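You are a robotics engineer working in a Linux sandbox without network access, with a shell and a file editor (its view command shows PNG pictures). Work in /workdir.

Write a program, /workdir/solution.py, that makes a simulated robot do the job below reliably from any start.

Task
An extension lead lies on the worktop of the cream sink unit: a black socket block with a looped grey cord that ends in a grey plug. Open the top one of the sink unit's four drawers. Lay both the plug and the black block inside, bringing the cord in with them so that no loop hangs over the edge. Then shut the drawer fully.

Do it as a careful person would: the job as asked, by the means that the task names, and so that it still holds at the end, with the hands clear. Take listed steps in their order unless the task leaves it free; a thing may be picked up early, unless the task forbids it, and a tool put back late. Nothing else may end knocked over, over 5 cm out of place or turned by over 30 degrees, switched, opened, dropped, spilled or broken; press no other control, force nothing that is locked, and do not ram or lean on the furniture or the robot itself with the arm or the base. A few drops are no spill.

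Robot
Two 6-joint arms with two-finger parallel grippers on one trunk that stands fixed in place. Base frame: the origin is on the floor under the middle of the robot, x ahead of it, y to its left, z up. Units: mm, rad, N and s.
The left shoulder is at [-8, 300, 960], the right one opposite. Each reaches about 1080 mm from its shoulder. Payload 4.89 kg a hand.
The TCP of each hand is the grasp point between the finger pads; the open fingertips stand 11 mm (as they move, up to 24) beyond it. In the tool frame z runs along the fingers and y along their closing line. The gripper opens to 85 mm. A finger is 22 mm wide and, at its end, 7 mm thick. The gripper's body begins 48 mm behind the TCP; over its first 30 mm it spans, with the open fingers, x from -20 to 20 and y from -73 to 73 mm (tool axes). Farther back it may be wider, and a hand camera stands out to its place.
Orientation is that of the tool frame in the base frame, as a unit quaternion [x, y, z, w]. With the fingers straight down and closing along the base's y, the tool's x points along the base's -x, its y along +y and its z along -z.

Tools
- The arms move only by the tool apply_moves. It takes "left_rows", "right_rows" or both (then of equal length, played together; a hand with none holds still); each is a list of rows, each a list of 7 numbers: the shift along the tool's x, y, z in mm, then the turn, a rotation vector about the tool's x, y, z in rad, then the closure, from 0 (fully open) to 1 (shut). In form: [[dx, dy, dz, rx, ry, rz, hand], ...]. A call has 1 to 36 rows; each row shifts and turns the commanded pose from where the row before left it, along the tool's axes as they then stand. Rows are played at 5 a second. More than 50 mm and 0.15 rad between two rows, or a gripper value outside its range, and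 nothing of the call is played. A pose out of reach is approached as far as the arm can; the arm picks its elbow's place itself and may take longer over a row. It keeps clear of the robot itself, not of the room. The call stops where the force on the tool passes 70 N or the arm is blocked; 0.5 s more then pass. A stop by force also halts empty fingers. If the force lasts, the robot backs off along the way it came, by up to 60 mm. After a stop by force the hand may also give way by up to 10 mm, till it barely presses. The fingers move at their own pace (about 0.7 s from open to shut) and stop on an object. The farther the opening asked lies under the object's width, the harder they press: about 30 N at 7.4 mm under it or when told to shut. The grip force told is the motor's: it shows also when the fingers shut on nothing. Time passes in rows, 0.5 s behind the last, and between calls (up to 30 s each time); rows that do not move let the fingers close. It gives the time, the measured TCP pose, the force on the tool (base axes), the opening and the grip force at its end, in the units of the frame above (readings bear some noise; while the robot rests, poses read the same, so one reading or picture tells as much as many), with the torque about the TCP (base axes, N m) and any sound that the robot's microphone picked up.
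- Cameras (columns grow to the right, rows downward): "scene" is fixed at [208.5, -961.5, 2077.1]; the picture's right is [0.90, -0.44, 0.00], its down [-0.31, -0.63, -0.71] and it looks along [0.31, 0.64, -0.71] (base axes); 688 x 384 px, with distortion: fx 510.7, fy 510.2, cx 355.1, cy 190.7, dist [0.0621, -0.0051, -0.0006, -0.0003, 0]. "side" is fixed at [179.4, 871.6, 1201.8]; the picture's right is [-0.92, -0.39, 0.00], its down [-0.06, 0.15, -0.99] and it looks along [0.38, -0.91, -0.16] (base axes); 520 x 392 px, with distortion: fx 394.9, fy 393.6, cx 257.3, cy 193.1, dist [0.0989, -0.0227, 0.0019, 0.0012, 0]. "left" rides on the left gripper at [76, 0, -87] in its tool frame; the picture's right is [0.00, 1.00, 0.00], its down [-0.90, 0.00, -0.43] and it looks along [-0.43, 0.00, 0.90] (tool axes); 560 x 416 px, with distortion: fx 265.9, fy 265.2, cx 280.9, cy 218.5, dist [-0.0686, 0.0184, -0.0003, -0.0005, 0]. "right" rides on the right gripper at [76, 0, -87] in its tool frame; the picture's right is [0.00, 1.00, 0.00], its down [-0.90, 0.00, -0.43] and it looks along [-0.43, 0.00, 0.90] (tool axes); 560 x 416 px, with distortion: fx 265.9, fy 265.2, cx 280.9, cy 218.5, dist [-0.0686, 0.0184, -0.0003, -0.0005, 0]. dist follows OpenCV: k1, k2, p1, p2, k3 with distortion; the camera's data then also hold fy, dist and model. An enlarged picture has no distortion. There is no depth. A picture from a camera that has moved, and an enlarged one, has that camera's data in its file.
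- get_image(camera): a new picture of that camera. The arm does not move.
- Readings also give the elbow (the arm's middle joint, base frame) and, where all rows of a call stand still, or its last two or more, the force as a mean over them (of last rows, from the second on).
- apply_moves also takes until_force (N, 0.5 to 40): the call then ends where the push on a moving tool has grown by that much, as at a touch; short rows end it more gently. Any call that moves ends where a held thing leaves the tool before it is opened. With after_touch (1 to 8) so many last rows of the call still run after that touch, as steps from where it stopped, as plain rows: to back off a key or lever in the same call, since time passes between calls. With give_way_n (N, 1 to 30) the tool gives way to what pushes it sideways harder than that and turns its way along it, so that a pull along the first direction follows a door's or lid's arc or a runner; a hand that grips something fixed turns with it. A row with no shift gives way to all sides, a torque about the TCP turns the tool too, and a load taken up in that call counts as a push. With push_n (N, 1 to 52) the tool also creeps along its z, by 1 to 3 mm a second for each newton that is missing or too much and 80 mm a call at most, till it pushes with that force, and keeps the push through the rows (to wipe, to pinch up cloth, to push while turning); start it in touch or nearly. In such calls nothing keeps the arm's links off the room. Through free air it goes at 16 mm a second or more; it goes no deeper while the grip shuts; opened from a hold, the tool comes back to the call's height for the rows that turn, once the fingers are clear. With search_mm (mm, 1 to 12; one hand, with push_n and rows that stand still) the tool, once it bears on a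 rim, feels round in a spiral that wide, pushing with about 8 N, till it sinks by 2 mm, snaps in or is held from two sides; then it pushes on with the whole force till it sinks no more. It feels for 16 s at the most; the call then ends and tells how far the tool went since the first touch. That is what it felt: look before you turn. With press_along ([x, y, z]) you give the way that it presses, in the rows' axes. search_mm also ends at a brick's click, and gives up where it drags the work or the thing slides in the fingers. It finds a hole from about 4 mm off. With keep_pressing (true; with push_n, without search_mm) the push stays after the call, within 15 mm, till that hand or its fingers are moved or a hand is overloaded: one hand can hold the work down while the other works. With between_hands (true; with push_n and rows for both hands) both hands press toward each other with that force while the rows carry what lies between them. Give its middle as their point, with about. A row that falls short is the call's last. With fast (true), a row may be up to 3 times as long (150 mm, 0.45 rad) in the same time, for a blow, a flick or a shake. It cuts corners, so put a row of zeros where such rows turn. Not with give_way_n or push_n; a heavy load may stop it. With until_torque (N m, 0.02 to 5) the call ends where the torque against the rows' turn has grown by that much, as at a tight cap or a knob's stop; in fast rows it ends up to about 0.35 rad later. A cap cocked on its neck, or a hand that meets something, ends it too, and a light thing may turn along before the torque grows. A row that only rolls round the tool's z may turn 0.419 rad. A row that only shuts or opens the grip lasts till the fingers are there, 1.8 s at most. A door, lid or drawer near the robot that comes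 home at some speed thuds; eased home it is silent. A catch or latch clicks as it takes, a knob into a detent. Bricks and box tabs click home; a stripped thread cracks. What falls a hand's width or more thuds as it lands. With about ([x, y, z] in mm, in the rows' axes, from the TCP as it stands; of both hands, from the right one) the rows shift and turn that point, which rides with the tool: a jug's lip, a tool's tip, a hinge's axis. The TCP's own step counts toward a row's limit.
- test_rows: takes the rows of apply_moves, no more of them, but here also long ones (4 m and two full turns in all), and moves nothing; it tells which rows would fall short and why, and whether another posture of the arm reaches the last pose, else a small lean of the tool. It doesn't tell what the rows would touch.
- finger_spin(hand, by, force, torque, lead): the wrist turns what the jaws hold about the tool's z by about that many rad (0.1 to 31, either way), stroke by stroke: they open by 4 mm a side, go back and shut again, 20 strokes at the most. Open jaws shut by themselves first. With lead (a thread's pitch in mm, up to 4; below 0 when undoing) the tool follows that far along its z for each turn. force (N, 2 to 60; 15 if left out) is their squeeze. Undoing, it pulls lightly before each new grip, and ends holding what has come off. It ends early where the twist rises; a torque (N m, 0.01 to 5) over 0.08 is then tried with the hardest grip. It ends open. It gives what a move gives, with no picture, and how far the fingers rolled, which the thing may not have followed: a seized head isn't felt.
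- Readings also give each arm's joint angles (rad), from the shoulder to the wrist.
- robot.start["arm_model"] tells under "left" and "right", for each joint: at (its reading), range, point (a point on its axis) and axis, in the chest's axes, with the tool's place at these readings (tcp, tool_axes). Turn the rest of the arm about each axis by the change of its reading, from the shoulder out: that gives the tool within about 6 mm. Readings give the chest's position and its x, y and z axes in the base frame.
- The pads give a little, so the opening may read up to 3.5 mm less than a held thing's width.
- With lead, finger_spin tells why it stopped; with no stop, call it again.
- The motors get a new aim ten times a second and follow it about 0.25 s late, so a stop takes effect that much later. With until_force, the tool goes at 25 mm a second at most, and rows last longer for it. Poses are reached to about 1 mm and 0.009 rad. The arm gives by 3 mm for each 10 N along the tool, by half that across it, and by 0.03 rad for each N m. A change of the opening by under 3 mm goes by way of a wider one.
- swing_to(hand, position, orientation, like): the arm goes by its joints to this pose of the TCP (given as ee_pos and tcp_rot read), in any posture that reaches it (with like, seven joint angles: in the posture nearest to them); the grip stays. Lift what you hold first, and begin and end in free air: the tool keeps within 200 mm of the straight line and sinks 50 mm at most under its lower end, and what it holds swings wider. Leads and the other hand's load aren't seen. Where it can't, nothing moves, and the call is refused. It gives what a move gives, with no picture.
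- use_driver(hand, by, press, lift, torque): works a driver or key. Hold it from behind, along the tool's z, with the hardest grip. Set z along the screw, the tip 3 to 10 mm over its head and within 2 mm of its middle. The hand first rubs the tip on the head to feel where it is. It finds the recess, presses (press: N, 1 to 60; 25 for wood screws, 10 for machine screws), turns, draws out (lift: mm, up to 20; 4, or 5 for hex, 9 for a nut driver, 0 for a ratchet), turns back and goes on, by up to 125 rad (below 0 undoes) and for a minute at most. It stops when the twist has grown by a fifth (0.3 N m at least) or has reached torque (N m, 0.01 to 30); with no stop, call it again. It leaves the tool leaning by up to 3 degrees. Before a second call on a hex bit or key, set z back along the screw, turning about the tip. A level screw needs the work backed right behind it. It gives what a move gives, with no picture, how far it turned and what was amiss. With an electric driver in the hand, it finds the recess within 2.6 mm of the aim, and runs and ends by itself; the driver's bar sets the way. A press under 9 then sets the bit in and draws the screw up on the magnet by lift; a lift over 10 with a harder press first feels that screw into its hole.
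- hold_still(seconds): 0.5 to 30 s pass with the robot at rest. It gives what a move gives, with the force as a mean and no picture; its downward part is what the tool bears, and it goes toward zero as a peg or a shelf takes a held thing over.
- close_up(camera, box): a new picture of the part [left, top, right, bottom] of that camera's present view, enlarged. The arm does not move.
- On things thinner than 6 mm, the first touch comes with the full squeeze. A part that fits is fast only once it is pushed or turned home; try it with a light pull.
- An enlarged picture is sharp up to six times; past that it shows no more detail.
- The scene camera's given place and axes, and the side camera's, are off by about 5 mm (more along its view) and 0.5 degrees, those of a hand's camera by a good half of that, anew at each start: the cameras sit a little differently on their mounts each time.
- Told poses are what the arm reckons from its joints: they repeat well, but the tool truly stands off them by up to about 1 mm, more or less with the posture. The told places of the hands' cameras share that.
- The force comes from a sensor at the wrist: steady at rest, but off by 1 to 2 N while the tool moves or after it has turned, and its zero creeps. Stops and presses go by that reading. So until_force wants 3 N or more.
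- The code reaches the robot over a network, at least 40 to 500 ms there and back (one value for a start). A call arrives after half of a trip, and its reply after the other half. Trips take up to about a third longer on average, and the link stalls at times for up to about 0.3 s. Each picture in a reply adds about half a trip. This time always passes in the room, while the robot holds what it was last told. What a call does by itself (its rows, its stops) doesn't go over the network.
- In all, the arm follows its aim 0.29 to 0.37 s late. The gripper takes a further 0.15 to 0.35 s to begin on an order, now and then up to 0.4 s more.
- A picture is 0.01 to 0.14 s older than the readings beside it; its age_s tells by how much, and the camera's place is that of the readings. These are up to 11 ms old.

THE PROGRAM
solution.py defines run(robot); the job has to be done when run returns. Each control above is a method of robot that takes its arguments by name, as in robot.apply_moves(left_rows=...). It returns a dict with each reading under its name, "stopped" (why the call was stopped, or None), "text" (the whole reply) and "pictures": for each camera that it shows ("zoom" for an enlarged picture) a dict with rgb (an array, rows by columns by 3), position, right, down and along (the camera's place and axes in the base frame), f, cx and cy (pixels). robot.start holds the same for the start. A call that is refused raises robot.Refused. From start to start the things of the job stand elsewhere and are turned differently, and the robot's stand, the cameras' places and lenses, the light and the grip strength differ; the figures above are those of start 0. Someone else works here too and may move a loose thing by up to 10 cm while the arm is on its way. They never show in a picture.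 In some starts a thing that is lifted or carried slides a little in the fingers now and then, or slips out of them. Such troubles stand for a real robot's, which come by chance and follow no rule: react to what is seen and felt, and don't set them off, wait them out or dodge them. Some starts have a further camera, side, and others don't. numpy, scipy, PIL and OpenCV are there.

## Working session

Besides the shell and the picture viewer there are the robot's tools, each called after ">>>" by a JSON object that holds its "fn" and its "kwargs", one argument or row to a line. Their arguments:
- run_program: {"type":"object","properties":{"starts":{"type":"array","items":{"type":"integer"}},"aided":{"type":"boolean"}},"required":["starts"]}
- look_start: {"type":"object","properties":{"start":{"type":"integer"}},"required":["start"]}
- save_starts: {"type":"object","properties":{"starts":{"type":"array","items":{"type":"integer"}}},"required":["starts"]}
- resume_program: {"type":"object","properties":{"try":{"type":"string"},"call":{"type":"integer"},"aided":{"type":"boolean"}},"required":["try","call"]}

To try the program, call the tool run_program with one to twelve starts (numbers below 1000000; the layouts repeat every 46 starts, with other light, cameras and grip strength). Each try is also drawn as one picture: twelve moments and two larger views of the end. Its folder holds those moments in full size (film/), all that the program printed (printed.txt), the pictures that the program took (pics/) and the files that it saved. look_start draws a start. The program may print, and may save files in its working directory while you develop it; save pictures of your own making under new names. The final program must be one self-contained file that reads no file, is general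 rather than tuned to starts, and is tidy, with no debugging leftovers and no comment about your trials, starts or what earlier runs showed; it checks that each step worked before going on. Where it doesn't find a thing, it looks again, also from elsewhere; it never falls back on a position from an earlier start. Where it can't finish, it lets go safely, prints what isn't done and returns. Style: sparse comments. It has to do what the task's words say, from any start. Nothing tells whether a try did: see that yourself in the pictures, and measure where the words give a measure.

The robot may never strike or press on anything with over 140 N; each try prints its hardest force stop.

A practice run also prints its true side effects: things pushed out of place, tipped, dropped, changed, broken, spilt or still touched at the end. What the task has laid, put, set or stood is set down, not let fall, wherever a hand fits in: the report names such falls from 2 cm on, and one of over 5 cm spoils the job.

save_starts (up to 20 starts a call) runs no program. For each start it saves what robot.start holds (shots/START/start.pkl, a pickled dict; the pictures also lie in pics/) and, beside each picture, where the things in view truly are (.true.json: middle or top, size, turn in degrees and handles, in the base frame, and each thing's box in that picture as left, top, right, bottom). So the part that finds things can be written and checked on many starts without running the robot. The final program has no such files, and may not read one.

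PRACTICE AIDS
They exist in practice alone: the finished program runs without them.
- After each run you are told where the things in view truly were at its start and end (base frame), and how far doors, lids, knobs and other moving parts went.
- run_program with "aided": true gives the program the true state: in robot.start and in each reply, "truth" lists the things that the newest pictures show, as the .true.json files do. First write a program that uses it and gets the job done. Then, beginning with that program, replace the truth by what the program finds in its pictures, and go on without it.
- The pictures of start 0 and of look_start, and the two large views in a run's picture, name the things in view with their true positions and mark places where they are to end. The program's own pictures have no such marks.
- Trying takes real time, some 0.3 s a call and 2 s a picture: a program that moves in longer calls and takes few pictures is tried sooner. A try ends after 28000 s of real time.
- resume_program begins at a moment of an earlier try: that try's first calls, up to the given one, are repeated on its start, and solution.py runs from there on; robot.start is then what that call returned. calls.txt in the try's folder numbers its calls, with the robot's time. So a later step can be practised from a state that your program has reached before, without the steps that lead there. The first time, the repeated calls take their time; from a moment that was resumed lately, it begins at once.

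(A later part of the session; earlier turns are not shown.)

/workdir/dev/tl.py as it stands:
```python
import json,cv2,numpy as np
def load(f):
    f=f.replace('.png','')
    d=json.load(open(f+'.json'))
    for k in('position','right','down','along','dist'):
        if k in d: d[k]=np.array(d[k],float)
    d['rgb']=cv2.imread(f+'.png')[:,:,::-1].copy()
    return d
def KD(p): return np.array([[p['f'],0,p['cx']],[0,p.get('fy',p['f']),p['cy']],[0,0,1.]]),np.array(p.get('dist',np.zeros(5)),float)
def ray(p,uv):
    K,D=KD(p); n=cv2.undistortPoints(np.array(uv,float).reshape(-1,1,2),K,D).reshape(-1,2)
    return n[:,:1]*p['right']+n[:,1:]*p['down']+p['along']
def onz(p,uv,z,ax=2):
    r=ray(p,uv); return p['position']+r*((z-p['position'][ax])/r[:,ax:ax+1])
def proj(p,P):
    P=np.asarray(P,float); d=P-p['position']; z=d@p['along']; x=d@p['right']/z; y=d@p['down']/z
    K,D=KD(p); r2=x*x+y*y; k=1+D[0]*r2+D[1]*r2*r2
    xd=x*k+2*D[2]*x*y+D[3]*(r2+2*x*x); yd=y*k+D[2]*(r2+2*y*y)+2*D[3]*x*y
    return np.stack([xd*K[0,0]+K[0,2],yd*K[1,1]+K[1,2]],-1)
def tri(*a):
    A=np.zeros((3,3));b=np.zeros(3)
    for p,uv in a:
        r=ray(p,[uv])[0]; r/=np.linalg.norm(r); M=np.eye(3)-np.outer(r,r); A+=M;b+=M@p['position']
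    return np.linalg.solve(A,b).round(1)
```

```bash
cd /workdir && cat dev/f2_plan.py dev/f3_scene.py
```

```text
# ---------------------------------------------------------------- grasps and places

PLUG_WIDTH, CORD_WIDTH = 40, 8


class Grasp:
    """The fingers come in open by gap, feel on by deeper, and should close to width."""

    def __init__(self, cost, pose, gap, width, deeper=0.0):
        self.cost, self.pose, self.gap, self.width, self.deeper = cost, pose, gap, width, deeper
        self.let_go, self.on_cord = min(width + 18, 85), width == CORD_WIDTH


def tool_axes(line, slant, lean):
    """Both ways to point the fingers down, closing along a level line that is slanted, leaning about that line."""
    line = unit(line * [1, 1, 0])
    tilt = turn(np.cross(line, UP), slant) @ turn(line, lean)
    return [tilt @ frame(-UP, flip * line) for flip in (1, -1)]


LEANS = (0, 12, -12, 24, -24, 36, -36, 48, -48)


def block_grasps(block):
    """Grasps across the block's width and, where it lies on its side, across its sockets."""
    _, y, z = block.axes.T
    spots = []
    if abs(z[2]) > 0.6:
        spots += [(abs(along) / 20 + rise / 10, (along, 0, -10 + np.sign(z[2]) * (2 + rise)), y, 85, 72)
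                  for along in (0, -12, 12, -24, 24, -36) for rise in (0, 5, 10)]
    if abs(y[2]) > 0.55:
        spots += [(abs(along) / 20 + rise / 15, (along, np.sign(y[2]) * rise, 0), z, 66, 46)
                  for along in (8, -38) for rise in (8, 14, 20)]
    for cost, local, line, gap, width in spots:
        slant = np.degrees(np.arcsin(line[2]))
        for skew in (0, 8, -8, 16, -16):
            for lean in LEANS:
                for axes in tool_axes(line, slant + skew, lean):
                    yield Grasp(cost + abs(lean) / 15 + (skew / 11) ** 2 + abs(slant + skew) / 25,
                                Pose(block.to_base(local), axes), gap, width)


def plug_grasps(plug):
    for spin in (0, 15, -15, 30, -30, 45, -45):
        for slant in (0, 10, -10, 20, -20):
            for lean in LEANS:
                for axes in tool_axes(turn(UP, spin) @ plug.axes[:, 1], slant, lean):
                    for rise in (0, 5):
                        yield Grasp((spin / 25) ** 2 + abs(lean) / 30 + (slant / 14) ** 2 + rise / 6,
                                    Pose(plug.place + UP * (rise - 1), axes), 70, PLUG_WIDTH)


def cord_grasps(chain, index, cost):
    way = unit(chain[min(index + 1, len(chain) - 1)] - chain[max(index - 1, 0)])
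    if abs(way[2]) > 0.9:
        return
    for slant in (0, 15, -15, 30, -30):
        for lean in LEANS:
            for axes in tool_axes(np.cross(UP, way), slant, lean):
                for depth in (10, 17, 24, 27):
                    yield Grasp(cost + abs(lean) / 40 + abs(slant) / 30 + 2 * (way @ axes[:, 2]) ** 2 + depth / 20,
                                Pose(chain[index], axes).backed(depth), 32, CORD_WIDTH, max(depth - 16, 0))


def cord_in_way(grasp, cord):
    local = grasp.pose.from_base(cord)
    x, y, z = np.abs(local[:, 0]), np.abs(local[:, 1]), local[:, 2]
    fingers = (x < 17) & (y < grasp.gap / 2 + 13) & (y > max(grasp.width / 2 - 10, 10)) & (z < tip_of(grasp.width) + 3)
    return fingers.sum() + 0.2 * ((x < 25) & (y < 75) & (z < -45)).sum()


def gathered(block, plug, cord, span):
    """Where the cord will roughly lie, seen from the block with x to the plug, once the ends are span apart.

    Also gives how far the block and the plug should turn so that the cord bows out.
    """
    apart = np.linalg.norm((plug - block)[:2])
    local = (cord - block * [1, 1, 0]) @ turn(UP, azimuth(plug - block))
    if span >= apart:
        return local, 0.0, 0.0
    between = local[(np.abs(local[:, 0] / apart - 0.55) < 0.3) & (np.hypot(*local[:, :2].T) > 160), 1]
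    bow = between[np.argmax(np.abs(between))] if len(between) else 0.0
    side = -1 if bow < -70 else 1
    bow *= side
    new_bow = np.sqrt(bow ** 2 + 3 * (apart ** 2 - span ** 2) / 16)
    swing = side * np.degrees(np.arctan(4 * new_bow / span) - np.arctan(4 * bow / apart))
    share = np.clip(local[:, 0] / apart, 0, 1)
    bent = local + np.outer(share, (span - apart, 0, 0)) + np.outer(np.sin(np.pi * share), (0, side * (new_bow - bow), 0))
    near = np.clip((190 - np.linalg.norm(local[:, :2], axis=1)) / 80, 0, 1)[:, None]
    return near * local @ turn(UP, -0.5 * swing) + (1 - near) * bent, 0.5 * swing, -swing


def drawer_places(sink_unit):
    u, v = np.meshgrid(np.arange(sink_unit.front + 35, -30, 15), np.arange(-225, 226, 15))
    return np.column_stack([u.ravel(), v.ravel(), np.zeros(u.size)])


def overhang(sink_unit, places, points, margin, back):
    """For each place, by how much points around it come nearer to the drawer's walls than margin, or pass back."""
    u, v = places[:, :1] + points[:, 0], places[:, 1:2] + points[:, 1]
    return np.maximum(np.maximum(sink_unit.front + margin - u, u - back), np.abs(v) - INNER_V + margin).clip(0)


def place_cost(sink_unit, places, name, points):
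    (wanted, least), (wanted_back, most_back) = {"block": ((45, 12), (-70, -30)), "plug": ((85, 50), (-110, -70))}[name]
    return (overhang(sink_unit, places, points, wanted, wanted_back).max(1) / 25
            + 100 * (overhang(sink_unit, places, points, least, most_back).max(1) > 0))


def layouts_for_both(sink_unit, block, plug, cord):
    """Ways to lay the lead in the drawer: cost, places and turns of both ends, and where the cord goes."""
    apart, now = np.linalg.norm((plug - block.place)[:2]), azimuth(plug - block.place)
    across = 90 * np.sign((plug - block.place) @ sink_unit.v)
    places = drawer_places(sink_unit)
    for span in sorted({min(apart, limit) for limit in (300, 340, 380)}):
        local, block_turn, plug_turn = gathered(block.place, plug, cord, span)
        body = (block.to_base(BLOCK_SHAPE[:48:4]) - block.place) @ turn(UP, now - block_turn)
        for way in across + np.arange(-60, 61, 10):
            rotation, whole = turn(UP, way), wrapped(way + sink_unit.pose[2] - now)
            back = INNER_U[1] - sink_unit.travel - 10
            cost = ((overhang(sink_unit, places, local @ rotation.T, 25, back) ** 2).sum(1) / 15000
                    + overhang(sink_unit, places, local @ rotation.T, -300, -30).max(1) / 150
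                    + place_cost(sink_unit, places, "block", body @ rotation.T)
                    + place_cost(sink_unit, places, "plug", span * rotation.T[:1])
                    + (apart - span) / 150 + (whole / 80) ** 2 + (plug_turn / 80) ** 2 + ((way - across) / 60) ** 2)
            for k in np.argsort(cost)[:40:8]:
                at = Pose(sink_unit.to_base(places[k]), sink_unit.axes @ rotation)
                yield cost[k], {"block": (at.place, whole + block_turn),
                                "plug": (at.to_base((span, 0, 0)), whole + plug_turn)}, at.to_base(local)


def layouts_for_one(sink_unit, name, origin, shape, taken):
    """Ways to lay one end, now at origin, in the drawer and clear of the taken points."""
    places = drawer_places(sink_unit)
    spots = sink_unit.to_base(places)
    for spin in range(-90, 91, 30):
        own = (shape - origin) @ turn(UP, spin).T
        gaps = cKDTree(taken[:, :2]).query((spots[:, None] + own)[..., :2])[0].min(1)
        cost = (place_cost(sink_unit, places, name, own @ sink_unit.axes) + np.maximum(75 - gaps, 0) / 10
                + np.linalg.norm((spots - origin)[:, :2], axis=1) / 150 + (spin / 80) ** 2)
        for k in np.argsort(cost)[:64:8]:
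            yield cost[k], {name: (spots[k], spin)}, spots[k:k + 1]


# ---------------------------------------------------------------- what is where, and what can be done

HOVER = 110.0
NOWHERE = np.array([[0.0, 0.0, -1000.0]])
OTHER_END = {"block": "plug", "plug": "block"}
Move = namedtuple("Move", "name grasp down")


def coloured_things(pictures, sink_unit):
    """Columns over whatever coloured thing stands on the worktop."""
    def colourful(picture):
        colour = cv2.GaussianBlur(picture.rgb.astype(np.float32), (0, 0), 1.5) + 8
        colour /= np.median(colour[picture.grey > 0.7], 0)
        return colour.max(2) / colour.min(2)

    plane = sink_unit.grid((20, 590), (TOP_END + 20, SINK_V[0]), TOP_Z + 40, 8.0)
    values = carve(pictures, sink_unit, plane, colourful)
    mask = (values > 1.35).sum(0) > 0.6 * np.isfinite(values).sum(0)
    mask = cv2.morphologyEx(mask.astype(np.uint8), cv2.MORPH_OPEN, np.ones((4, 4))) > 0
    return np.vstack([plane[mask] + UP * z for z in range(-30, 125, 15)] + [NOWHERE])


class Scene:
    """What one look has shown; others holds points on other things, shunned those where the cord could not be moved."""

    def __init__(self, sink_unit, others, shunned):
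        self.unit, self.others, self.shunned = sink_unit, others, cKDTree(shunned)
        self.ends, self.sure = {"block": None, "plug": None}, {"block": 0.36, "plug": 0.48}
        self.chains, self.pictures = [], []

    @property
    def cord(self):
        return np.vstack(self.chains + [thing.place for thing in self.ends.values() if thing] or [NOWHERE])

    def block_gap(self, points):
        return self.ends["block"].gap_to(points) if self.ends["block"] else np.full(points.shape[:-1], np.inf)

    def plug_gap(self, points):
        return np.linalg.norm(points - (self.ends["plug"].place if self.ends["plug"] else NOWHERE[0]), axis=-1) - 24

    def is_in(self, name):
        thing = self.ends[name]
        return bool(thing and within(self.unit.from_base(thing.place), (self.unit.front, INNER_U[1]),
                                     (-INNER_V, INNER_V), (FLOOR_Z, RIM_Z + 5)))

    def place_of(self, name):
        """Where an end lies; for one that was not found, the cord's point farthest from the other end."""
        if self.ends[name]:
            return self.ends[name].place
        cord = self.cord
        return cord[np.argmax(np.linalg.norm(cord - self.place_of(OTHER_END[name]), axis=1))]

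    def in_basin(self, name):
        return within(self.unit.from_base(self.place_of(name)), BASIN_U, BASIN_V, (0, ROOF_Z))

    def offer(self, name, thing, sure):
        if sure > self.sure[name]:
            self.ends[name], self.sure[name] = thing, sure

    def plug_in(self, pictures, level, room):
        def weight(points):
            free = np.interp(self.block_gap(points), (7, 8, 40, 90), (0, 0.75, 0.75, 1)) * (self.others.query(points)[0] > 15)
            return free * room(points) * (1 - 0.005 * np.abs(points[..., 2] - level - 24))

        place, sure = find_plug(pictures, self.unit, level + np.arange(12, 75, 5), weight)
        return place + UP * max(level + 24 - place[2], 0), sure

    def read(self, pictures, level):
        """Adds what the pictures show of the lead on the worktop, in the drawer or in the basin, by that surface's level."""
        self.pictures += pictures
        if level == BASIN_Z:
            self.offer("block", *find_block(pictures, self.unit, self.unit.grid(BASIN_U, BASIN_V, level + 23, 5.0)))
            return
        if level == TOP_Z:
            self.others = cKDTree(coloured_things(pictures, self.unit))
            ground, around = ((-40, 620), (-340, 560)), ((-70, 590), (-430, 600), (TOP_Z - 4, TOP_Z + 160))
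        else:
            ground = ((self.unit.front - 10, 100), (-INNER_V - 10, INNER_V + 10))
            around = ((self.unit.front - 90, 200), (-INNER_V - 110, INNER_V + 110), (FLOOR_Z - 2, TOP_Z + 90))

        def room(points):
            return within(self.unit.from_base(points), *around)

        def free(points):
            return room(points) & (self.block_gap(points) > 0) & (self.others.query(points, distance_upper_bound=20)[0] > 12)

        self.offer("block", *find_block(pictures, self.unit, self.unit.grid(*ground, level + 23, 5.0)))
        chains = [chain for chain in find_cord(pictures, self.unit, np.arange(*around[2], 3.0), free)
                  if within(self.unit.from_base(chain), *ground).any()
                  and (len(chain) > 10 or np.median(self.block_gap(chain * [1, 1, 0] + UP * (level + 23))) > 0)]
        near_cord = cKDTree(np.vstack([chain for chain in self.chains + chains if len(chain) > 6] + [NOWHERE]))
        place, sure = self.plug_in(pictures, level, lambda points: room(points) * np.interp(
            near_cord.query(points)[0], (70, 130), (1, 0.75)))
        self.offer("plug", Pose(place, turn(UP, cord_exit(pictures, place, chains))), sure)
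        ends = [thing.place for thing in self.ends.values() if thing]
        self.chains = attached(self.chains + chains, ends + [NOWHERE])

    # ------------------------------------------------------------ room for the hands

    def fits(self, hand, pose, gap, mind_block=False):
        spheres = arm_spheres(hand, pose, gap)
        if not spheres:
            return False
        points, radii = spheres
        gaps = np.minimum(self.unit.gap_to(points), self.others.query(points)[0] - 12)
        gaps = (np.minimum(gaps, self.block_gap(points)) if mind_block else gaps) - radii
        return gaps[:10].min() > 1.5 and gaps[10:].min() > 8

    def way_out(self, hand, pose, gap):
        """The pose that a hand backs off to before it rises."""
        return next((pose.backed(back) for back in (45, 30, 15) if self.fits(hand, pose.backed(back), gap)
                     and self.fits(hand, pose.backed(back).shifted(50 * UP), gap)), pose)

    def way_over(self, hand, grasp, down, least):
        """The lowest way from a grasp up, across and down to a pose that leaves the hand room; None if there is none."""
        for rise in range(least, 200, 12):
            height = max(grasp.pose.place[2], down.place[2]) + rise
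            up, across = (in_reach(hand, pose.shifted((height - pose.place[2]) * UP)) for pose in (grasp.pose, down))
            passing = [grasp.pose.toward(up, 0.5)] + [up.toward(across, share).shifted(-8 * UP) for share in np.linspace(0.1, 1, 10)]
            if all(self.fits(hand, pose, grasp.width) for pose in passing):
                return [up, across, down]
        return None

    def best_grasps(self, hand, grasps, mind_block, count=24):
        grasps, good = [grasp for grasp in grasps if posture(hand, grasp.pose)], []
        cord = self.cord[self.plug_gap(self.cord) > 0]
        for grasp in grasps:
            grasp.cost += 0.7 * cord_in_way(grasp, cord)
        for grasp in sorted(grasps, key=lambda grasp: grasp.cost):
            stages = ((0, grasp.gap), (0, grasp.width), (50, grasp.gap), (HOVER, grasp.gap))
            if (all(self.fits(hand, grasp.pose.backed(back), gap, mind_block) for back, gap in stages)
                    and sum(np.linalg.norm(grasp.pose.turn_to(other.pose)) < 0.1 for other in good) < 2
                    and parking(hand, [grasp.pose])[0] > 25):
                good.append(grasp)
                if len(good) == count:
                    break
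        return good

    def cord_near(self, name):
        """Spots on the cord by their distance from an end: that distance, the chain and the index in it."""
        block = self.ends["block"]
        start = block.to_base((75, 0, 0)) if name == "block" and block else self.place_of(name)
        plug = self.place_of("plug")
        return sorted(((np.linalg.norm(chain[k] - start), chain, k) for chain in self.chains for k in range(1, len(chain), 3)
                       if np.linalg.norm(chain[k] - plug) > 44 and self.shunned.query(chain[k])[0] > 30), key=lambda spot: spot[0])

    def grasps_of(self, hand, name):
        """Grasps on an end; a plug may also be held by the cord just behind it, as it must at the worktop's edge."""
        thing = self.ends[name]
        if name == "block":
            return self.best_grasps(hand, block_grasps(thing), False) if thing else []
        grasps = [grasp for far, chain, k in self.cord_near(name)[:4] if far < 100
                  for grasp in cord_grasps(chain, k, 4 + far / 25)]
        if thing and within(self.unit.from_base(thing.place), (32, TOP_BACK), (TOP_END + 18, 1000)):
            grasps += plug_grasps(thing)
        return self.best_grasps(hand, grasps, True)

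    # ------------------------------------------------------------ laying the ends in

    def set_down(self, hand, grasp, name, place, spin):
        """Cost and pose of the hand that sets an end down at a place in the drawer, turned by spin."""
        block, origin, start = self.ends["block"], self.place_of(name), posture(hand, grasp.pose)[0]
        lowest = block.to_base(BLOCK_SHAPE)[:, 2].min() if name == "block" else origin[2] - 24
        level = TOP_Z if abs(lowest - TOP_Z) < 10 or grasp.on_cord else lowest
        pose = grasp.pose.turned(UP, spin, origin).shifted((place - origin) * [1, 1, 0] + UP * (FLOOR_Z - level))
        if name == "plug":
            upright = np.cross(pose.axes[:, 2], -UP)
            lean = np.degrees(np.arcsin(np.linalg.norm(upright)))
            best = 0 if grasp.on_cord else lean
            options = [(abs(more) / 40 + abs(best - back) / 60, pose.turned(upright + 1e-6, back).turned(UP, more, place))
                       for back in (best, lean / 2) for more in (0, 20, -20, 40, -40)]
        else:
            x, y, _ = grasp.pose.axes.T
            pads = max(np.vstack([block.axes.T, -block.axes.T]), key=lambda axis: axis @ y)
            pose = pose.turned(pose.axes[:, 0], np.degrees(np.arcsin(np.cross(y, pads) @ x)))
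            options = [(abs(more) / 25, pose.turned(UP, more)) for more in (0, 12, -12, 25, -25)]
        for cost, pose in sorted(options, key=lambda option: option[0]):
            if (all(self.fits(hand, near, grasp.let_go) for near in (pose, pose.backed(30), pose.shifted(60 * UP)))
                    and abs(posture(hand, pose)[0] - start) < 180):
                return grasp.cost + cost, Move(name, grasp, pose)
        return np.inf, None

    def cheapest(self, jobs, layouts):
        """Cost, each hand's move and the cord's place for the best layout; jobs tells each hand its end."""
        grasps, best = {hand: self.grasps_of(hand, name) for hand, name in jobs.items()}, (np.inf, None, None)
        if not all(grasps.values()):
            return best
        for cost, ends, cord in sorted(layouts(), key=lambda layout: layout[0])[:60]:
            if cost + sum(own[0].cost for own in grasps.values()) > min(best[0], 100):
                break
            options = [sorted((self.set_down(hand, grasp, name, *ends[name]) for grasp in grasps[hand]),
                              key=lambda option: option[0])[:6] for hand, name in jobs.items()]
            for picked in product(*options):
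                total, moves = cost + sum(own for own, _ in picked), dict(zip(jobs, (move for _, move in picked)))
                if total < best[0] and all(hands_apart(dict(zip(moves, poses))) > 25 for poses in zip(*(
                        (move.grasp.pose, move.grasp.pose.backed(HOVER), move.down) for move in moves.values()))):
                    best = total, moves, cord
        return best

    def left_to_right(self, names):
        return sorted(names, key=lambda name: -self.place_of(name) @ self.unit.v)

    def plan(self, names):
        """Each hand's move for laying these ends in, and where the cord will go; None if no way is found."""
        block, plug = self.ends["block"], self.place_of("plug")
        if any(self.in_basin(name) for name in names) or not self.ends["plug"] and plug[2] < ROOF_Z:
            return None
        if len(names) == 2:
            best = self.cheapest(dict(zip(HANDS, self.left_to_right(names))),
                                 lambda: layouts_for_both(self.unit, block, plug, self.cord))
        else:
            name, = names
            shapes = {"block": block.to_base(BLOCK_SHAPE[:48:2]) if block else NOWHERE, "plug": plug[None]}
            best = min((self.cheapest({hand: name}, lambda: layouts_for_one(
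                self.unit, name, self.place_of(name), shapes[name], shapes[OTHER_END[name]])) for hand in HANDS),
                key=lambda option: option[0])
        note("plan", self, cost=best[0], moves=best[1] and [(h, m.name, m.grasp.cost, m.grasp.width, np.degrees(np.arccos(-m.grasp.pose.axes[2, 2])), self.unit.from_base(m.down.place)) for h, m in best[1].items()])
        return best[1] and best[1:]

    def way_clear(self):
        """The level shift that draws the cord out from beside or under other things before it is lifted."""
        others, cord = cKDTree(self.others.data[self.others.data[:, 2] > 0, :2]), self.cord

        def crowding(shift):
            return sum((np.maximum(60 - others.query((cord + k * shift)[:, :2])[0], 0) ** 2).sum() for k in (0.2, 0.5, 1))

        if not crowding(np.zeros(3)):
            return np.zeros(3)
        return min((-110 * turn(UP, a) @ self.unit.u for a in (0, 20, -20, 40, -40, 60, -60)), key=crowding)

    def feed_in(self, downs, cord):
        """Poses over the drawer that tip the cord's far part in ahead of the hands, under the worktop's edge."""
        middle = np.mean([pose.place for pose in downs.values()], 0)
        length = max(np.sort((cord - middle) @ self.unit.u)[-3:].mean() + 40, 50)
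        room = TOP_FRONT - self.unit.from_base(middle)[0] - 10
        most_back = max(min(self.unit.from_base(pose.place)[0] for pose in downs.values()) - self.unit.front - 20, 0)

        def tipped(degrees, back, z):
            return {hand: pose.turned(self.unit.v, degrees, middle).shifted(UP * (z - middle[2]) - back * self.unit.u)
                    for hand, pose in downs.items()}

        for rise in (70, 130, 190) if length > room else ():
            back = min(max(np.sqrt(max(length ** 2 - rise ** 2, 0)) - room, 0), most_back)
            for share in (1.0, 0.6, 0.3):
                first = share * min(np.degrees(np.arcsin(min((rise + 100) / length, 1))), 50)
                second = share * np.degrees(np.arcsin(min(150 / length, 0.5)))
                stages = [tipped(0.5 * first, back, TOP_Z + rise), tipped(first, back, TOP_Z + rise),
                          tipped(second, 0, TOP_Z + 25), tipped(0.25 * second, 0, middle[2] + 45)]
                if all(hands_apart(stage) > 20 and all(self.fits(hand, stage[hand], 70) for hand in stage) for stage in stages):
                    note("feed", self, length=length, room=room, rise=rise, back=back, first=first, second=second)
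                    return stages
        return [tipped(0, 0, TOP_Z + 70), tipped(0, 0, middle[2] + 45)]

    # ------------------------------------------------------------ the cord

    def beyond_walls(self, points):
        """How far points lie over or beyond the drawer's walls or the worktop's edge; below zero inside."""
        u, v, z = self.unit.from_base(points).T
        walls = np.maximum(self.unit.front - u, np.abs(v) - INNER_V) - np.interp(z, (RIM_Z - 25, RIM_Z - 10), (14, -2))
        return np.where(z > ROOF_Z + 7, np.maximum(walls, u - TOP_FRONT + 10), walls)

    def stray(self, ceiling):
        """The worst stretch of cord that is out of the drawer or stands over the ceiling: its chain and its points."""
        worst = 0.0, None
        for chain in self.chains:
            beyond, above = self.beyond_walls(chain), chain[:, 2] - ceiling
            amount = np.where(beyond > 0, 200 + beyond, above) * (self.shunned.query(chain)[0] > 30)
            runs, count = ndimage.label(amount > 0)
            for run in range(1, count + 1):
                indices = np.flatnonzero(runs == run)
                indices = indices[np.argsort(-amount[indices])]
                if len(indices) > 2 and amount[indices[0]] > worst[0]:
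                    worst = amount[indices[0]], (chain, indices)
        return worst[1]

    def tuck_aims(self, chain, indices):
        """Where in the drawer the middle of a stray stretch should go, with a cost for each choice."""
        peak = self.unit.from_base(chain[indices[0]])
        if self.beyond_walls(chain[indices[:1]])[0] > 0:
            return [(0.0, np.clip(peak, (self.unit.front + 80, 80 - INNER_V, 0), (-80, INNER_V - 80, 0)))]
        near = self.unit.from_base(chain[max(indices[0] - 10, 0):indices[0] + 11])
        aside = np.append(np.linalg.eigh(np.cov(near[:, :2].T))[1][:, 0], 0)
        leaning = (peak - near[[0, -1]].mean(0)) @ aside
        return [(-side * np.clip(leaning, -30, 30) / 20, peak * [1, 1, 0] + side * (peak[2] - FLOOR_Z) * aside) for side in (1, -1)]

    def plan_tuck(self, chain, indices):
        """The hand, its grasp on a stray stretch of cord, and its way to where it lets go, low in the drawer."""
        places, best = drawer_places(self.unit), (np.inf, None)
        costs = np.min([cost + np.linalg.norm(places - aim, axis=1) / 30 for cost, aim in self.tuck_aims(chain, indices)], 0)
        picks = indices[np.argsort(np.abs(indices - indices[0]))][::max(2, len(indices) // 10)]
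        for hand in HANDS:
            grasps = [grasp for k in picks if self.plug_gap(chain[k]) > 20
                      for grasp in cord_grasps(chain, k, abs(k - indices[0]) / 6)]
            for grasp in self.best_grasps(hand, grasps, True, 8):
                upright = frame(-UP, grasp.pose.axes[:, 1])
                for k, axes in product(np.argsort(costs)[:200], (upright, grasp.pose.axes)):
                    if grasp.cost + costs[k] >= best[0]:
                        break
                    down = Pose(self.unit.to_base(places[k]) + (FLOOR_Z + 36) * UP, axes)
                    way = self.can_leave(hand, grasp, down) and self.way_over(hand, grasp, down, 8)
                    if way:
                        best = grasp.cost + costs[k], (hand, grasp, way)
        return best[1]

    def can_leave(self, hand, grasp, down):
        return (all(self.fits(hand, down.shifted(up * UP), grasp.gap, grasp.on_cord) for up in (0, 50, 110))
                and parking(hand, [grasp.pose, down])[0] > 25)

    # ------------------------------------------------------------ ends that cannot be taken where they lie

    def easy_place(self, name, takers):
        """The nearest place on the worktop where one of these hands can take an end; in the drawer for one that hangs at it."""
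        place, other = self.place_of(name), self.place_of(OTHER_END[name])
        u, v, z = self.unit.from_base(place)
        if u < 30 and z < TOP_Z:
            return self.unit.to_base((np.clip(u, self.unit.front + 110, -110), np.clip(v, -140, 140), FLOOR_Z))
        spots = self.unit.grid((110, 271), (-210, 311), TOP_Z, 26.0).reshape(-1, 3)
        cost = (np.linalg.norm((spots - place)[:, :2], axis=1) / 100 + np.maximum(170 - self.others.query(spots)[0], 0) / 20
                + [min(lean_needed(hand, spot + 25 * UP) for hand in takers) / 12 for spot in spots])
        if len(takers) == 1:
            cost += np.maximum(250 + MIRROR[takers[0]][1] * (spots - other) @ self.unit.v, 0) / 40
        return spots[np.argmin(cost)]

    def holds_near(self, name):
        """Groups of hands and grasps for moving an end: on the end itself, then on the cord ever farther from it."""
        yield [(hand, grasp) for hand in HANDS for grasp in self.grasps_of(hand, name)
               if self.shunned.query(grasp.pose.place)[0] > 30]
        spots = self.cord_near(name)
        for first in range(0, len(spots), 8):
            yield [(hand, grasp) for hand in HANDS for grasp in self.best_grasps(
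                hand, [grasp for far, chain, k in spots[first:first + 8] for grasp in cord_grasps(chain, k, far / 40)], True, 8)]

    def pull_way(self, name, hand, grasp, shift, level):
        """The way of a hand that takes an end, or the cord near it, by shift and down to a level."""
        if grasp.on_cord:
            down = grasp.pose.shifted(min(np.linalg.norm(shift), 200) * unit(shift) + UP * (level + 38 - grasp.pose.place[2]))
            downs = [down.turned(np.cross(UP, down.place - SHOULDER * MIRROR[hand]), -lean) for lean in (0, 15, 30)]
        else:
            downs = [grasp.pose.shifted(shift + UP * (level - (BASIN_Z if self.in_basin(name) else TOP_Z)))]
        down = next((down for down in downs if self.can_leave(hand, grasp, down)), None)
        return down and self.way_over(hand, grasp, down, 8 if grasp.on_cord and level == TOP_Z else 35)

    def plan_pull(self, names):
        """An end, a hand, its grasp on or near that end, and the way that brings it within easier reach; or None."""
        takers = {name: (hand,) for hand, name in zip(HANDS, self.left_to_right(names))} if len(names) == 2 else {names[0]: HANDS}
        stuck = [name for name in names if self.in_basin(name) or not any(self.grasps_of(hand, name) for hand in takers[name])]
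        for name in stuck or names:
            aim = self.easy_place(name, takers[name])
            whole = (aim - self.place_of(name)) * [1, 1, 0]
            shifts = [share * whole for share in (1, 0.7, 0.45) if share * np.linalg.norm(whole) > 30]
            for holds in self.holds_near(name) if shifts else ():
                for shift, (hand, grasp) in product(shifts, sorted(holds, key=lambda hold: hold[1].cost)):
                    way = self.pull_way(name, hand, grasp, shift, aim[2])
                    if way:
                        return name, hand, grasp, way
        return None
```

```bash
cd /workdir && cat lg.sh; cat dev/z_dbg.py; cat dev/t38.py; cat dev/off.py; cat dev/t40.py; ./lg.sh 019 46 | cut -c1-220 | tail -40
```

```text
#!/bin/bash
# lg.sh RUN starts... : compact logs
r=$1; shift
for i in "$@"; do echo "== $i"; grep -v 'stage done=. lost=() gaps [0-9 ]*$' runs/${r}_start$i/log.txt | grep -v 'close name=plug sure=0.[5-9].* shift=\[-\?[0-4] -\?[0-4] -\?[0-9]\]' | grep -v 'close name=block sure=0.[5-9].* shift=\[-\?[0-1] -\?[0-1] -\?[0-1]\] turn=\[-\?[0-2] -\?[0-2] -\?[0-2]\]' | sed -e 's/ gaps 85 85//' -e 's/the force on the tool changed by as much as was asked; the commanded pose now l/force/' -e 's/stopped: stopped in //' | cut -c1-190; cat runs/${r}_start$i/printed.txt; done


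import pickle as _pickle, time as _time
np.set_printoptions(precision=1, suppress=True, linewidth=200)
_LOG = []
_T0 = _time.time()
_JOB = []
def _fmt(v):
    if isinstance(v, (float, np.floating)): return '%.2f' % v if abs(v) < 10 else '%.0f' % v
    if isinstance(v, np.ndarray): return '[' + ' '.join('%.0f' % k for k in v.ravel()) + ']'
    if isinstance(v, Pose): return _fmt(v.place)
    if isinstance(v, (list, tuple)): return '(' + ' '.join(map(_fmt, v)) + ')'
    if isinstance(v, dict): return ' '.join(k[0] + _fmt(x) for k, x in v.items())
    return str(v)
def _say(*a):
    with open('log.txt', 'a') as f: print(*a, file=f)
def note(what, job, pic=False, **kw):
    if not _JOB:
        if VERBOSE: print(what, *[k + '=' + _fmt(v) for k, v in kw.items() if k[0] != '_'])
        return
    job = _JOB[0]; b = job.body; s = job.scene
    T = {t['name']: t for t in b.now.get('truth') or []}
    extra = ''
    if what in ('look', 'opened', 'shut'):
        extra = 'TRUE ' + ' '.join([_fmt(job.unit.from_base(T[k]['centre'])) for k in ('extension block', 'extension plug') if k in T and what == 'look']
            + ['top%d' % T[k]['top_z'] for k in ('extension lead',) if k in T and what == 'look'] + ['out%.1f' % T[k]['now'] for k in ('top sink unit drawer',) if k in T])
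    sw = T.get('extension block switch')
    if sw and sw['now'] > -9.5: extra += ' SWITCH %.1f' % sw['now']
    _say('%3.0f' % b.now['t'], what, *[k + '=' + _fmt(v) for k, v in kw.items() if k[0] != '_'], 'gaps %.0f %.0f' % (b.gap('left'), b.gap('right')), extra)
    def plain(v):
        if isinstance(v, Pose): return ('pose', v.place, v.axes)
        if isinstance(v, dict): return {k: plain(x) for k, x in v.items()}
        if isinstance(v, (list, tuple)): return [plain(x) for x in v]
        return v if isinstance(v, (np.ndarray, float, int, str, np.floating)) else None
    _LOG.append(dict(what=what, t=b.now['t'], unit=(job.unit.pose, job.unit.travel), slack=dict(b.slack), ends=s and plain(s.ends), others=s and s.others.data,
                     chains=s and s.chains, kw=plain(kw), hands={h: plain(b.pose(h)) for h in HANDS}, truth=b.now.get('truth'), npic=len(_PICS),
                     pics=kw.get('_pics')))
    _pickle.dump(_LOG, open('log.pkl', 'wb'))
    if pic and PICS:
        b.robot.get_image(camera='scene')
_init = Job.__init__
def _known(self, robot):
    _init(self, robot); _JOB.append(self)
Job.__init__ = _known
_PICS = []
_picture = Body.picture
def _numbered(self, hand):
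    p = _picture(self, hand); p.n = len(_PICS); _PICS.append(hand)
    np.save('free%03d.npy' % p.n, np.packbits(p.free))
    return p
Body.picture = _numbered
_play = Body.play
def _told(self, rows, **options):
    ok = _play(self, rows, **options)
    if not ok and not ('as was asked' in self.now['stopped'] and options.get('until_force', 0) < 7):
        _say('   stopped:', self.now['stopped'][:110], _fmt({h: (np.array(self.now[h + '_contact_force']), _JOB[0].unit.from_base(self.pose(h).place)) for h in rows}))
    for line in self.now['text'].split('\n'):
        if 'leant' in line or 'thud' in line or 'click' in line or 'sound' in line or 'heard' in line:
            _say('   TEXT', line[:120], {h: self.now[h + '_joint angles'] for h in rows} if 'leant' in line else '')
    return ok
Body.play = _told
_follow = Body.follow
def _checked(self, ways, **options):
    ok = _follow(self, ways, **options)
    if not self.now['stopped']:
        for h, w in ways.items():
            off = np.linalg.norm(self.pose(h).place - w[-1].place), np.linalg.norm(self.pose(h).turn_to(w[-1]))
            if off[0] > 5 or off[1] > 0.05:
                _say('   SHORT %.0f' % self.now['t'], h, _fmt(off), _fmt(w[-1].place), [l[:150] for l in self.now['text'].split('\n') if ': ' not in l[:32] or 'short' in l or 'reach' in l][:3])
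    return ok
Body.follow = _checked
VERBOSE = True
PICS = True
from off import *
exec(src(*ALL[:-1]))
np.set_printoptions(precision=0,suppress=True,linewidth=200)
cal=pickle.load(open('cal.pkl','rb'))
J=Job.__new__(Job); seen=set()
for i in range(46):
    U=J.unit=Unit(*cal[i][0]); key=tuple((U.pose/[25,25,5]).round())
    if key in seen: continue
    seen.add(key); t=time.time(); W=J.choose_handle_grip(); h,tw=J.handle_grip
    print(i,U.pose,W,h,np.degrees(Rotation.from_matrix(tw).as_euler("ZYX")),np.array([J.handle_ease(h,J.handle_pose(k,tw),k) for k in (0,50,100,200,W)]),'%.1f'%(time.time()-t))
import glob,json,time,sys,pickle,os
import tl
from ortho import survey,unitframe,mont
def src(*names):
    return ''.join(open('/workdir/dev/'+n+'.py').read() for n in names)
import numpy as np
def block_truth(T):
    B=T['extension block']; S=T.get('extension block switch'); c=np.array(B['centre'])
    if not S: return c,None
    x=np.array(S['axis']); x/=np.linalg.norm(x); d=np.array(S['pivot'])-c; z=d-x*(d@x); z/=np.linalg.norm(z)
    return c,np.c_[x,np.cross(z,x),z]
def grid(U,ur,vr,z,cell=5.):
    u,v=np.meshgrid(np.arange(*ur,cell),np.arange(*vr,cell),indexing='ij')
    return U.to_base(np.stack([u,v,np.full_like(u,z)],-1))
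import cv2
def hcol(z,lo,hi):
    return cv2.applyColorMap(np.clip((np.asarray(z)-lo)/(hi-lo)*255,0,255).astype(np.uint8)[:,None],cv2.COLORMAP_JET)[:,0,::-1].tolist()
def topview(U,pts,lo,hi,ur=(-60,640),vr=(-380,700),res=2.5,bg=None):
    im=np.full((int((ur[1]-ur[0])/res),int((vr[1]-vr[0])/res),3),40,np.uint8) if bg is None else bg
    q=U.from_base(pts)
    if len(q):
        for p,c in zip(q,hcol(q[:,2],lo,hi)): cv2.circle(im,(int((vr[1]-p[1])/res),int((ur[1]-p[0])/res)),1,c,-1)
    return im
def chainview(U,chains,lo,hi,ur=(-60,640),vr=(-380,700),res=2.5,bg=None):
    im=np.full((int((ur[1]-ur[0])/res),int((vr[1]-vr[0])/res),3),40,np.uint8) if bg is None else bg
    for ch in chains:
        q=U.from_base(ch); px=[(int((vr[1]-p[1])/res),int((ur[1]-p[0])/res)) for p in q]
        for a,b,c in zip(px,px[1:],hcol(q[:,2],lo,hi)): cv2.line(im,a,b,c,2)
        for e in (px[0],px[-1]): cv2.circle(im,e,2,(255,255,255),-1)
    return im
ALL=('a_head','b_pic','c_block','d_cord','e_plug','f_body','f2_plan','f3_scene','g_job','z_dbg')
def runlog(run,i):
    d=f'/workdir/runs/{run}_start{i}/'
    return d,pickle.load(open(d+'log.pkl','rb'))
def handpics(d):
    return [f for f in sorted(glob.glob(d+'pics/*.png')) if f.endswith(('left.png','right.png')) and not os.path.basename(f).startswith('000_')]
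def logpics(Picture,d,e,idx=None):
    F=handpics(d); out=[]
    for n in (e['pics'] if idx is None else idx):
        h='left' if F[n].endswith('left.png') else 'right'
        p=Picture(tl.load(F[n]),h,e['slack'][h]); p.n=n
        p.free=np.unpackbits(np.load(d+'free%03d.npy'%n))[:p.free.size].reshape(p.free.shape)
        out.append(p)
    return out
def scene_of(G,e):
    """the logged scene, rebuilt without re-reading the pictures"""
    U=G['Unit'](*e['unit'][0],e['unit'][1]); S=G['Scene'](U,G['cKDTree'](e['others']),G['NOWHERE']); S.chains=e['chains']
    for n,t in e['ends'].items():
        if t: S.ends[n]=(G['Block'] if n=='block' else G['Pose'])(t[1],t[2])
    return U,S
# re-read a logged look and plan: RUN start:look ...
from off import *
exec(src(*ALL[:-1]))
def note(what,job,**kw): print('  ',what,' '.join('%s=%s'%(k,str(v).replace('np.float64','').replace('array','')[:170] if not isinstance(v,float) else round(v,2)) for k,v in kw.items()))
np.set_printoptions(precision=0,suppress=True,linewidth=200)
run=sys.argv[1]
for a in sys.argv[2:]:
    i,k=map(int,a.split(':'))
    d,L=runlog(run,i); e=[e for e in L if e['what']=='look'][k]
    U=Unit(*e['unit'][0],float(os.environ.get('TRAVEL',e['unit'][1]))); P=logpics(Picture,d,e)
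    for p in P: p.balance(U)
    t=time.time(); S=Scene(U,cKDTree(NOWHERE),NOWHERE); S.read(P,e['kw']['level'])
    print(a,{k:round(float(v),2) for k,v in S.sure.items()},[t and U.from_base(t.place) for t in S.ends.values()],S.way_clear()@U.axes,'%.1fs'%(time.time()-t))
    t=time.time(); plan=S.plan(['block','plug'])
    if plan: S.feed_in({h:m.down for h,m in plan[0].items()},plan[1])
    else:
        r=S.plan_pull(list(S.ends)); print('   pull',[[len(S.grasps_of(h,n)) for h in HANDS] for n in S.ends],r and (r[0],r[1],r[2].width,U.from_base(r[2].pose.place),[U.from_base(w.place) for w in r[3]]))
    print('   %.1fs'%(time.time()-t))
    if os.environ.get('G'):
        p=S.ends['plug']; T={t['name']:t for t in e['truth']}
        print('plug dir',azimuth(p.axes[:,0]),'logged',azimuth(e['ends']['plug'][2][:,0]))
        near=S.cord[np.linalg.norm(S.cord-p.place,axis=1)<50]; print(p.from_base(near).tolist().__len__(),p.from_base(near)[:14].ravel())
        for g in S.grasps_of('right','plug')[:4]: print(round(g.cost,2),cord_in_way(g,S.cord),g.pose.axes[:,2].round(2).tolist(),p.from_base(g.pose.place),azimuth(g.pose.axes[:,1])-azimuth(p.axes[:,1]))
== 46
 36 opened travel=464 hand=left twist=[90 -20 0] TRUE out462.3
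 47 look level=910 sure=b0.60 p0.70 at=([298 248 938] [162 -65 934]) cord=1072 top=979 TRUE [299 248 938] [159 -63 930] top981 out462.3
 47 plan cost=2.78 moves=((left block 2.13 72 24 [-150 107 807]) (right plug 0.00 40 0.00 [-251 -177 791])) 
 61 close name=plug sure=0.59 shift=[-7 -0 0] turn=[0 0 0] 
 73 take there=True short=(0.22 -0.50) want=(72 40) gaps 75 42 
 73 clear shift=[0 0 0] gaps 75 42 
   row 2 (left hand): the held thing left the tool; the commanded pose is now the measured one l([0 0 1] [298 249 989]) r([-0 -0 -2] [155 -66 971])
 75 stage done=1 lost=(left) gaps 6 42 
 90 down hand=right z=-0.10 gaps 85 42 
103 look level=910 sure=b0.66 p0.73 at=([284 239 938] [140 -79 934]) cord=920 top=981 TRUE [286 240 939] [138 -79 930] top981 out462.3
103 plan cost=2.88 moves=((left block 2.20 72 24 [-194 122 808]) (right plug 0.00 40 0.00 [-246 -175 791])) 
126 take there=True short=(0.28 -0.50) want=(72 40) gaps 75 42  SWITCH 9.4
126 clear shift=[-84 71 0] gaps 75 42  SWITCH 9.4
131 stage done=0 lost=() gaps 75 42  SWITCH 9.4
136 stage done=1 lost=() gaps 75 42  SWITCH 9.4
139 stage done=2 lost=() gaps 75 42  SWITCH 9.4
140 stage done=3 lost=() gaps 75 42  SWITCH 9.4
144 down hand=left z=0.72 gaps 75 42  SWITCH 9.4
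148 down hand=right z=-0.20 gaps 75 42  SWITCH 9.4
165 look level=768 sure=b0.61 p0.68 at=([-194 119 796] [-260 -210 792]) cord=1080 top=838 TRUE [-193 120 796] [-261 -216 788] top837 out462.3
   SHORT 180 left (8.44 0.01) [215 -140 805] ["left hand out of reach, approached as far as the arm can: row 1 (row 1: the arm would meet the robot's body; short by 9.0 mm and 0.0 rad)", "le
   row 3 (left hand): forcei l([4 -0 -0] [-448 3 813])
184 shut travel=448 force=(3.80 -0.20 -0.20) gaps 12 85 TRUE out444.7
212 opened travel=463 hand=left twist=[90 -20 0] TRUE out462.4
223 look level=768 sure=b0.61 p0.69 at=([-194 119 796] [-260 -209 792]) cord=1088 top=837 TRUE [-193 119 796] [-261 -216 788] top837 out462.4
   SHORT 239 left (8.74 0.00) [216 -140 805] ["left hand out of reach, approached as far as the arm can: row 1 (row 1: the arm would meet the robot's body; short by 9.0 mm and 0.0 rad)", "le
   row 3 (left hand): forcei l([2 -1 0] [-445 3 812])
243 shut travel=445 force=(2.20 -0.60 0.30) gaps 12 85 TRUE out442.2
271 opened travel=463 hand=left twist=[90 -20 0] TRUE out463.3
282 look level=768 sure=b0.63 p0.68 at=([-194 119 796] [-261 -209 792]) cord=1112 top=841 TRUE [-193 119 796] [-263 -216 788] top840 out463.3
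   SHORT 300 left (8.69 0.01) [215 -140 805] ["left hand out of reach, approached as far as the arm can: row 1 (row 1: the arm would meet the robot's body; short by 9.0 mm and 0.0 rad)", "le
   row 3 (left hand): forcei l([3 -1 -0] [-447 3 812])
304 shut travel=447 force=(3.00 -0.70 -0.30) gaps 12 85 TRUE out443.2
Not done: the lead is not shut away in the drawer, because the drawer jams before it is shut.
```

```bash
cd /workdir && grep -H -A0 "SHORT" runs/01[6789]_start*/log.txt | cut -c1-210 | sed -e 's/runs\///' -e 's/\/log.txt//' -e 's/hand out of reach, approached as far as the arm can//' | head -50; grep -h "opened" runs/01[89]_start*/log.txt | cut -c1-70 | sort | uniq -c | sort -rn | head -30; grep -n "PLATFORM" dev/[a-g]*_*.py | grep -v old; sed -n '/^class Unit/,/^def /p' dev/b_pic.py
```

```text
016_start34:   SHORT 158 right (7.10 0.01) [598 61 805] ["right joints allow a turn about the tool's z of: [1.047, -4.887]"]
--
016_start4:   SHORT 584 left (5.57 0.01) [431 -233 959] ["left joints allow a turn about the tool's z of: [3.142, -2.967]"]
--
018_start36:   SHORT 31 left (5.90 0.01) [239 -169 961] ["left joints allow a turn about the tool's z of: [2.443, -3.491]"]
--
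018_start41:   SHORT 541 right (109 1.80) [788 -69 1157] ['right : row 6 (row 6: joint 3 at its end (1 is at the shoulder); short by 3.0 mm and 0.
018_start41:   SHORT 543 right (231 1.73) [839 -38 1027] ['right : row 1 (row 1: joint 3 at its end (1 is at the shoulder); short by 8.0 mm and 0.
--
018_start41:   SHORT 546 right (262 1.61) [828 0 989] ['right : row 2 (row 2: joint 3 at its end (1 is at the shoulder); short by 17.0 mm and 0.12
--
018_start41:   SHORT 631 left (5.65 0.01) [697 -39 805] ["left joints allow a turn about the tool's z of: [1.745, -4.363]"]
--
018_start41:   SHORT 635 left (6.81 0.01) [639 -38 934] ["left joints allow a turn about the tool's z of: [1.745, -4.363]"]
--
019_start46:   SHORT 180 left (8.44 0.01) [215 -140 805] ["left : row 1 (row 1: the arm would meet the robot's body; short by 9.0 mm and 0.0 rad)"
--
019_start46:   SHORT 239 left (8.74 0.00) [216 -140 805] ["left : row 1 (row 1: the arm would meet the robot's body; short by 9.0 mm and 0.0 rad)"
--
019_start46:   SHORT 300 left (8.69 0.01) [215 -140 805] ["left : row 1 (row 1: the arm would meet the robot's body; short by 9.0 mm and 0.0 rad)"
--
019_start47:   SHORT 117 left (9.23 0.01) [216 -140 805] ["left : row 1 (row 1: the arm would meet the robot's body; short by 9.0 mm and 0.0 rad)"
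--
019_start47:   SHORT 174 left (9.14 0.01) [216 -140 805] ["left : row 1 (row 1: the arm would meet the robot's body; short by 9.0 mm and 0.0 rad)"
--
019_start47:   SHORT 231 left (7.92 0.00) [216 -140 805] ["left : row 1 (row 1: the arm would meet the robot's body; short by 9.0 mm and 0.0 rad)"
--
019_start52:   SHORT 30 left (5.45 0.01) [286 -139 964] ["left joints allow a turn about the tool's z of: [2.443, -3.491]"]
      1 271 opened travel=463 hand=left twist=[90 -20 0] gaps 85 85 TRUE out46
      1 212 opened travel=463 hand=left twist=[90 -20 0] gaps 85 85 TRUE out46
      1 206 opened travel=463 hand=left twist=[90 -20 0] gaps 85 85 TRUE out46
      1 148 opened travel=463 hand=left twist=[90 -20 0] gaps 85 85 TRUE out46
      1  37 opened travel=461 hand=left twist=[90 -20 0] gaps 85 85 TRUE out45
      1  36 opened travel=464 hand=left twist=[90 -20 0] gaps 85 85 TRUE out46
      1  36 opened travel=462 hand=left twist=[90 -20 0] gaps 85 85 TRUE out46
      1  35 opened travel=464 hand=left twist=[90 -20 0] gaps 85 85 TRUE out46
      1  35 opened travel=463 hand=left twist=[90 -20 0] gaps 85 85 TRUE out46
      1  35 opened travel=362 hand=left twist=[90 0 0] gaps 85 85 TRUE out360.
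      1  34 opened travel=464 hand=left twist=[90 0 0] gaps 85 85 TRUE out463.
      1  34 opened travel=462 hand=left twist=[90 0 0] gaps 85 85 TRUE out461.
      1  34 opened travel=411 hand=left twist=[90 0 0] gaps 85 85 TRUE out410.
      1  34 opened travel=363 hand=right twist=[90 0 0] gaps 85 85 TRUE out360
      1  33 opened travel=463 hand=left twist=[90 0 0] gaps 85 85 TRUE out461.
      1  33 opened travel=461 hand=left twist=[90 0 0] gaps 85 85 TRUE out460.
      1  33 opened travel=363 hand=right twist=[90 0 0] gaps 85 85 TRUE out361
      1  33 opened travel=362 hand=left twist=[90 0 0] gaps 85 85 TRUE out360.
      1  32 opened travel=464 hand=left twist=[90 0 0] gaps 85 85 TRUE out462.
      1  32 opened travel=463 hand=left twist=[90 -20 0] gaps 85 85 TRUE out46
      1  32 opened travel=413 hand=left twist=[90 0 0] gaps 85 85 TRUE out410.
      1  32 opened travel=363 hand=right twist=[90 0 0] gaps 85 85 TRUE out362
      1  32 opened travel=360 hand=left twist=[90 0 0] gaps 85 85 TRUE out359.
      1  32 opened travel=314 hand=left twist=[90 -20 0] gaps 85 85 TRUE out31
      1  31 opened travel=462 hand=right twist=[90 0 0] gaps 85 85 TRUE out462
      1  31 opened travel=461 hand=right twist=[90 0 0] gaps 85 85 TRUE out459
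      1  30 opened travel=464 hand=right twist=[90 20 0] gaps 85 85 TRUE out46
      1  30 opened travel=364 hand=left twist=[90 0 0] gaps 85 85 TRUE out362.
dev/a_head.py:26:PLATFORM_X, PLATFORM_Z = 168.0, 797.0
dev/b_pic.py:180:        return np.minimum(gaps.min(-1), np.maximum(points[..., 0] - PLATFORM_X, points[..., 2] - PLATFORM_Z))
dev/g_job.py:106:        travels, best = travels[np.min(corners, 1)[:, 0] > PLATFORM_X + 24], (0.0, 0.0, None)
class Unit(Pose):
    """The sink unit with its top drawer out by travel."""

    def __init__(self, x, y, yaw, travel=0.0):
        super().__init__([x, y, 0.0], turn(UP, yaw))
        self.pose, self.travel = np.array([x, y, yaw], float), travel
        self.u, self.v = self.axes[:, 0], self.axes[:, 1]

    @property
    def front(self):
        return INNER_U[0] - self.travel

    def boxes(self):
        out, wall = self.travel, INNER_V + 12
        return np.array([
            [(TOP_FRONT, TOP_END, ROOF_Z), (TOP_BACK, BASIN_V[0], TOP_Z)],
            [(TOP_FRONT, TOP_END, ROOF_Z), (BASIN_U[0], 1600, TOP_Z)],
            [(BASIN_U[1], INNER_V, 0), (TOP_BACK, 1600, TOP_Z)],
            [(PANEL_U[0] - out, -298, 700), (PANEL_U[1] - out, 298, PANEL_Z)],
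            [(PANEL_U[1] - out, -wall, 700), (INNER_U[0] - out, wall, RIM_Z)],
            [(PANEL_U[1] - out, -wall, 700), (PANEL_U[0], -INNER_V, RIM_Z)],
            [(PANEL_U[1] - out, INNER_V, 700), (PANEL_U[0], wall, RIM_Z)],
            [(PANEL_U[1] - out, -wall, 700), (INNER_U[1] - out, wall, FLOOR_Z)],
            [(PANEL_U[0], TOP_END + 20, 0), (TOP_BACK, -INNER_V, ROOF_Z)],
            [(PANEL_U[0], INNER_V, 0), (TOP_BACK, BASIN_V[0], ROOF_Z)],
            [(PANEL_U[0], INNER_V, 0), (BASIN_U[0], 1600, ROOF_Z)],
            [(PANEL_U[0], INNER_V, 0), (TOP_BACK, 1600, BASIN_Z)],
            TAP,
            [(TOP_BACK - 20, TOP_END, 0), (TOP_BACK + 100, 1600, TOP_Z + 30)],
            [(TOP_BACK, -1500, 0), (TOP_BACK + 100, 1600, 2500)]], float)

    def edges(self):
        """Straight edges that look like thin lines in a picture: both ends and a radius."""
        out, wall = self.travel, INNER_V + 6
        across = [(TOP_FRONT, TOP_Z - 5, 6, TOP_END, 900), (TOP_FRONT, ROOF_Z, 8, TOP_END, 900),
                  (-out, HANDLE_Z, 8, -105, 105), (49 - out, PANEL_Z, 10, -300, 300), (64 - out, RIM_Z, 9, -wall, wall)]
        along = [(SINK_V[0] + 12, TOP_Z, 20, SINK_U[0], SINK_U[1]), (TOP_END, TOP_Z, 5, TOP_FRONT, TOP_BACK)]
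        along += [(side * wall, RIM_Z, 7, self.front - 12, PANEL_U[1]) for side in (1, -1)]
        return ([((u, v0, z), (u, v1, z), radius) for u, z, radius, v0, v1 in across]
                + [((u0, v, z), (u1, v, z), radius) for v, z, radius, u0, u1 in along])

    def gap_to(self, points):
        """Distance of points from the furniture and the robot's platform; below zero inside them."""
        boxes = self.boxes()
        local = self.from_base(points)[..., None, :]
        out = np.maximum(boxes[:, 0] - local, local - boxes[:, 1])
        gaps = np.linalg.norm(np.maximum(out, 0), axis=-1) + np.minimum(out.max(-1), 0)
        return np.minimum(gaps.min(-1), np.maximum(points[..., 0] - PLATFORM_X, points[..., 2] - PLATFORM_Z))

    def hides(self, picture, points):
        eye = self.from_base(picture.place).astype(np.float32)
        steps = 1 / (self.from_base(points).astype(np.float32) - eye + 1e-4)
        hidden = np.zeros(points.shape[:-1], bool)
        for low, high in self.boxes()[:7].astype(np.float32):
            one, other = (low - eye) * steps, (high - eye) * steps
            enter, leave = np.minimum(one, other).max(-1), np.maximum(one, other).min(-1)
            hidden |= (enter < leave) & (enter < 0.98) & (leave > 0)
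        return hidden

    def grid(self, u_range, v_range, z, cell):
        u, v = np.meshgrid(np.arange(*u_range, cell), np.arange(*v_range, cell), indexing="ij")
        return self.to_base(np.stack([u, v, np.full_like(u, z)], -1))


def search_unit(pictures):
```

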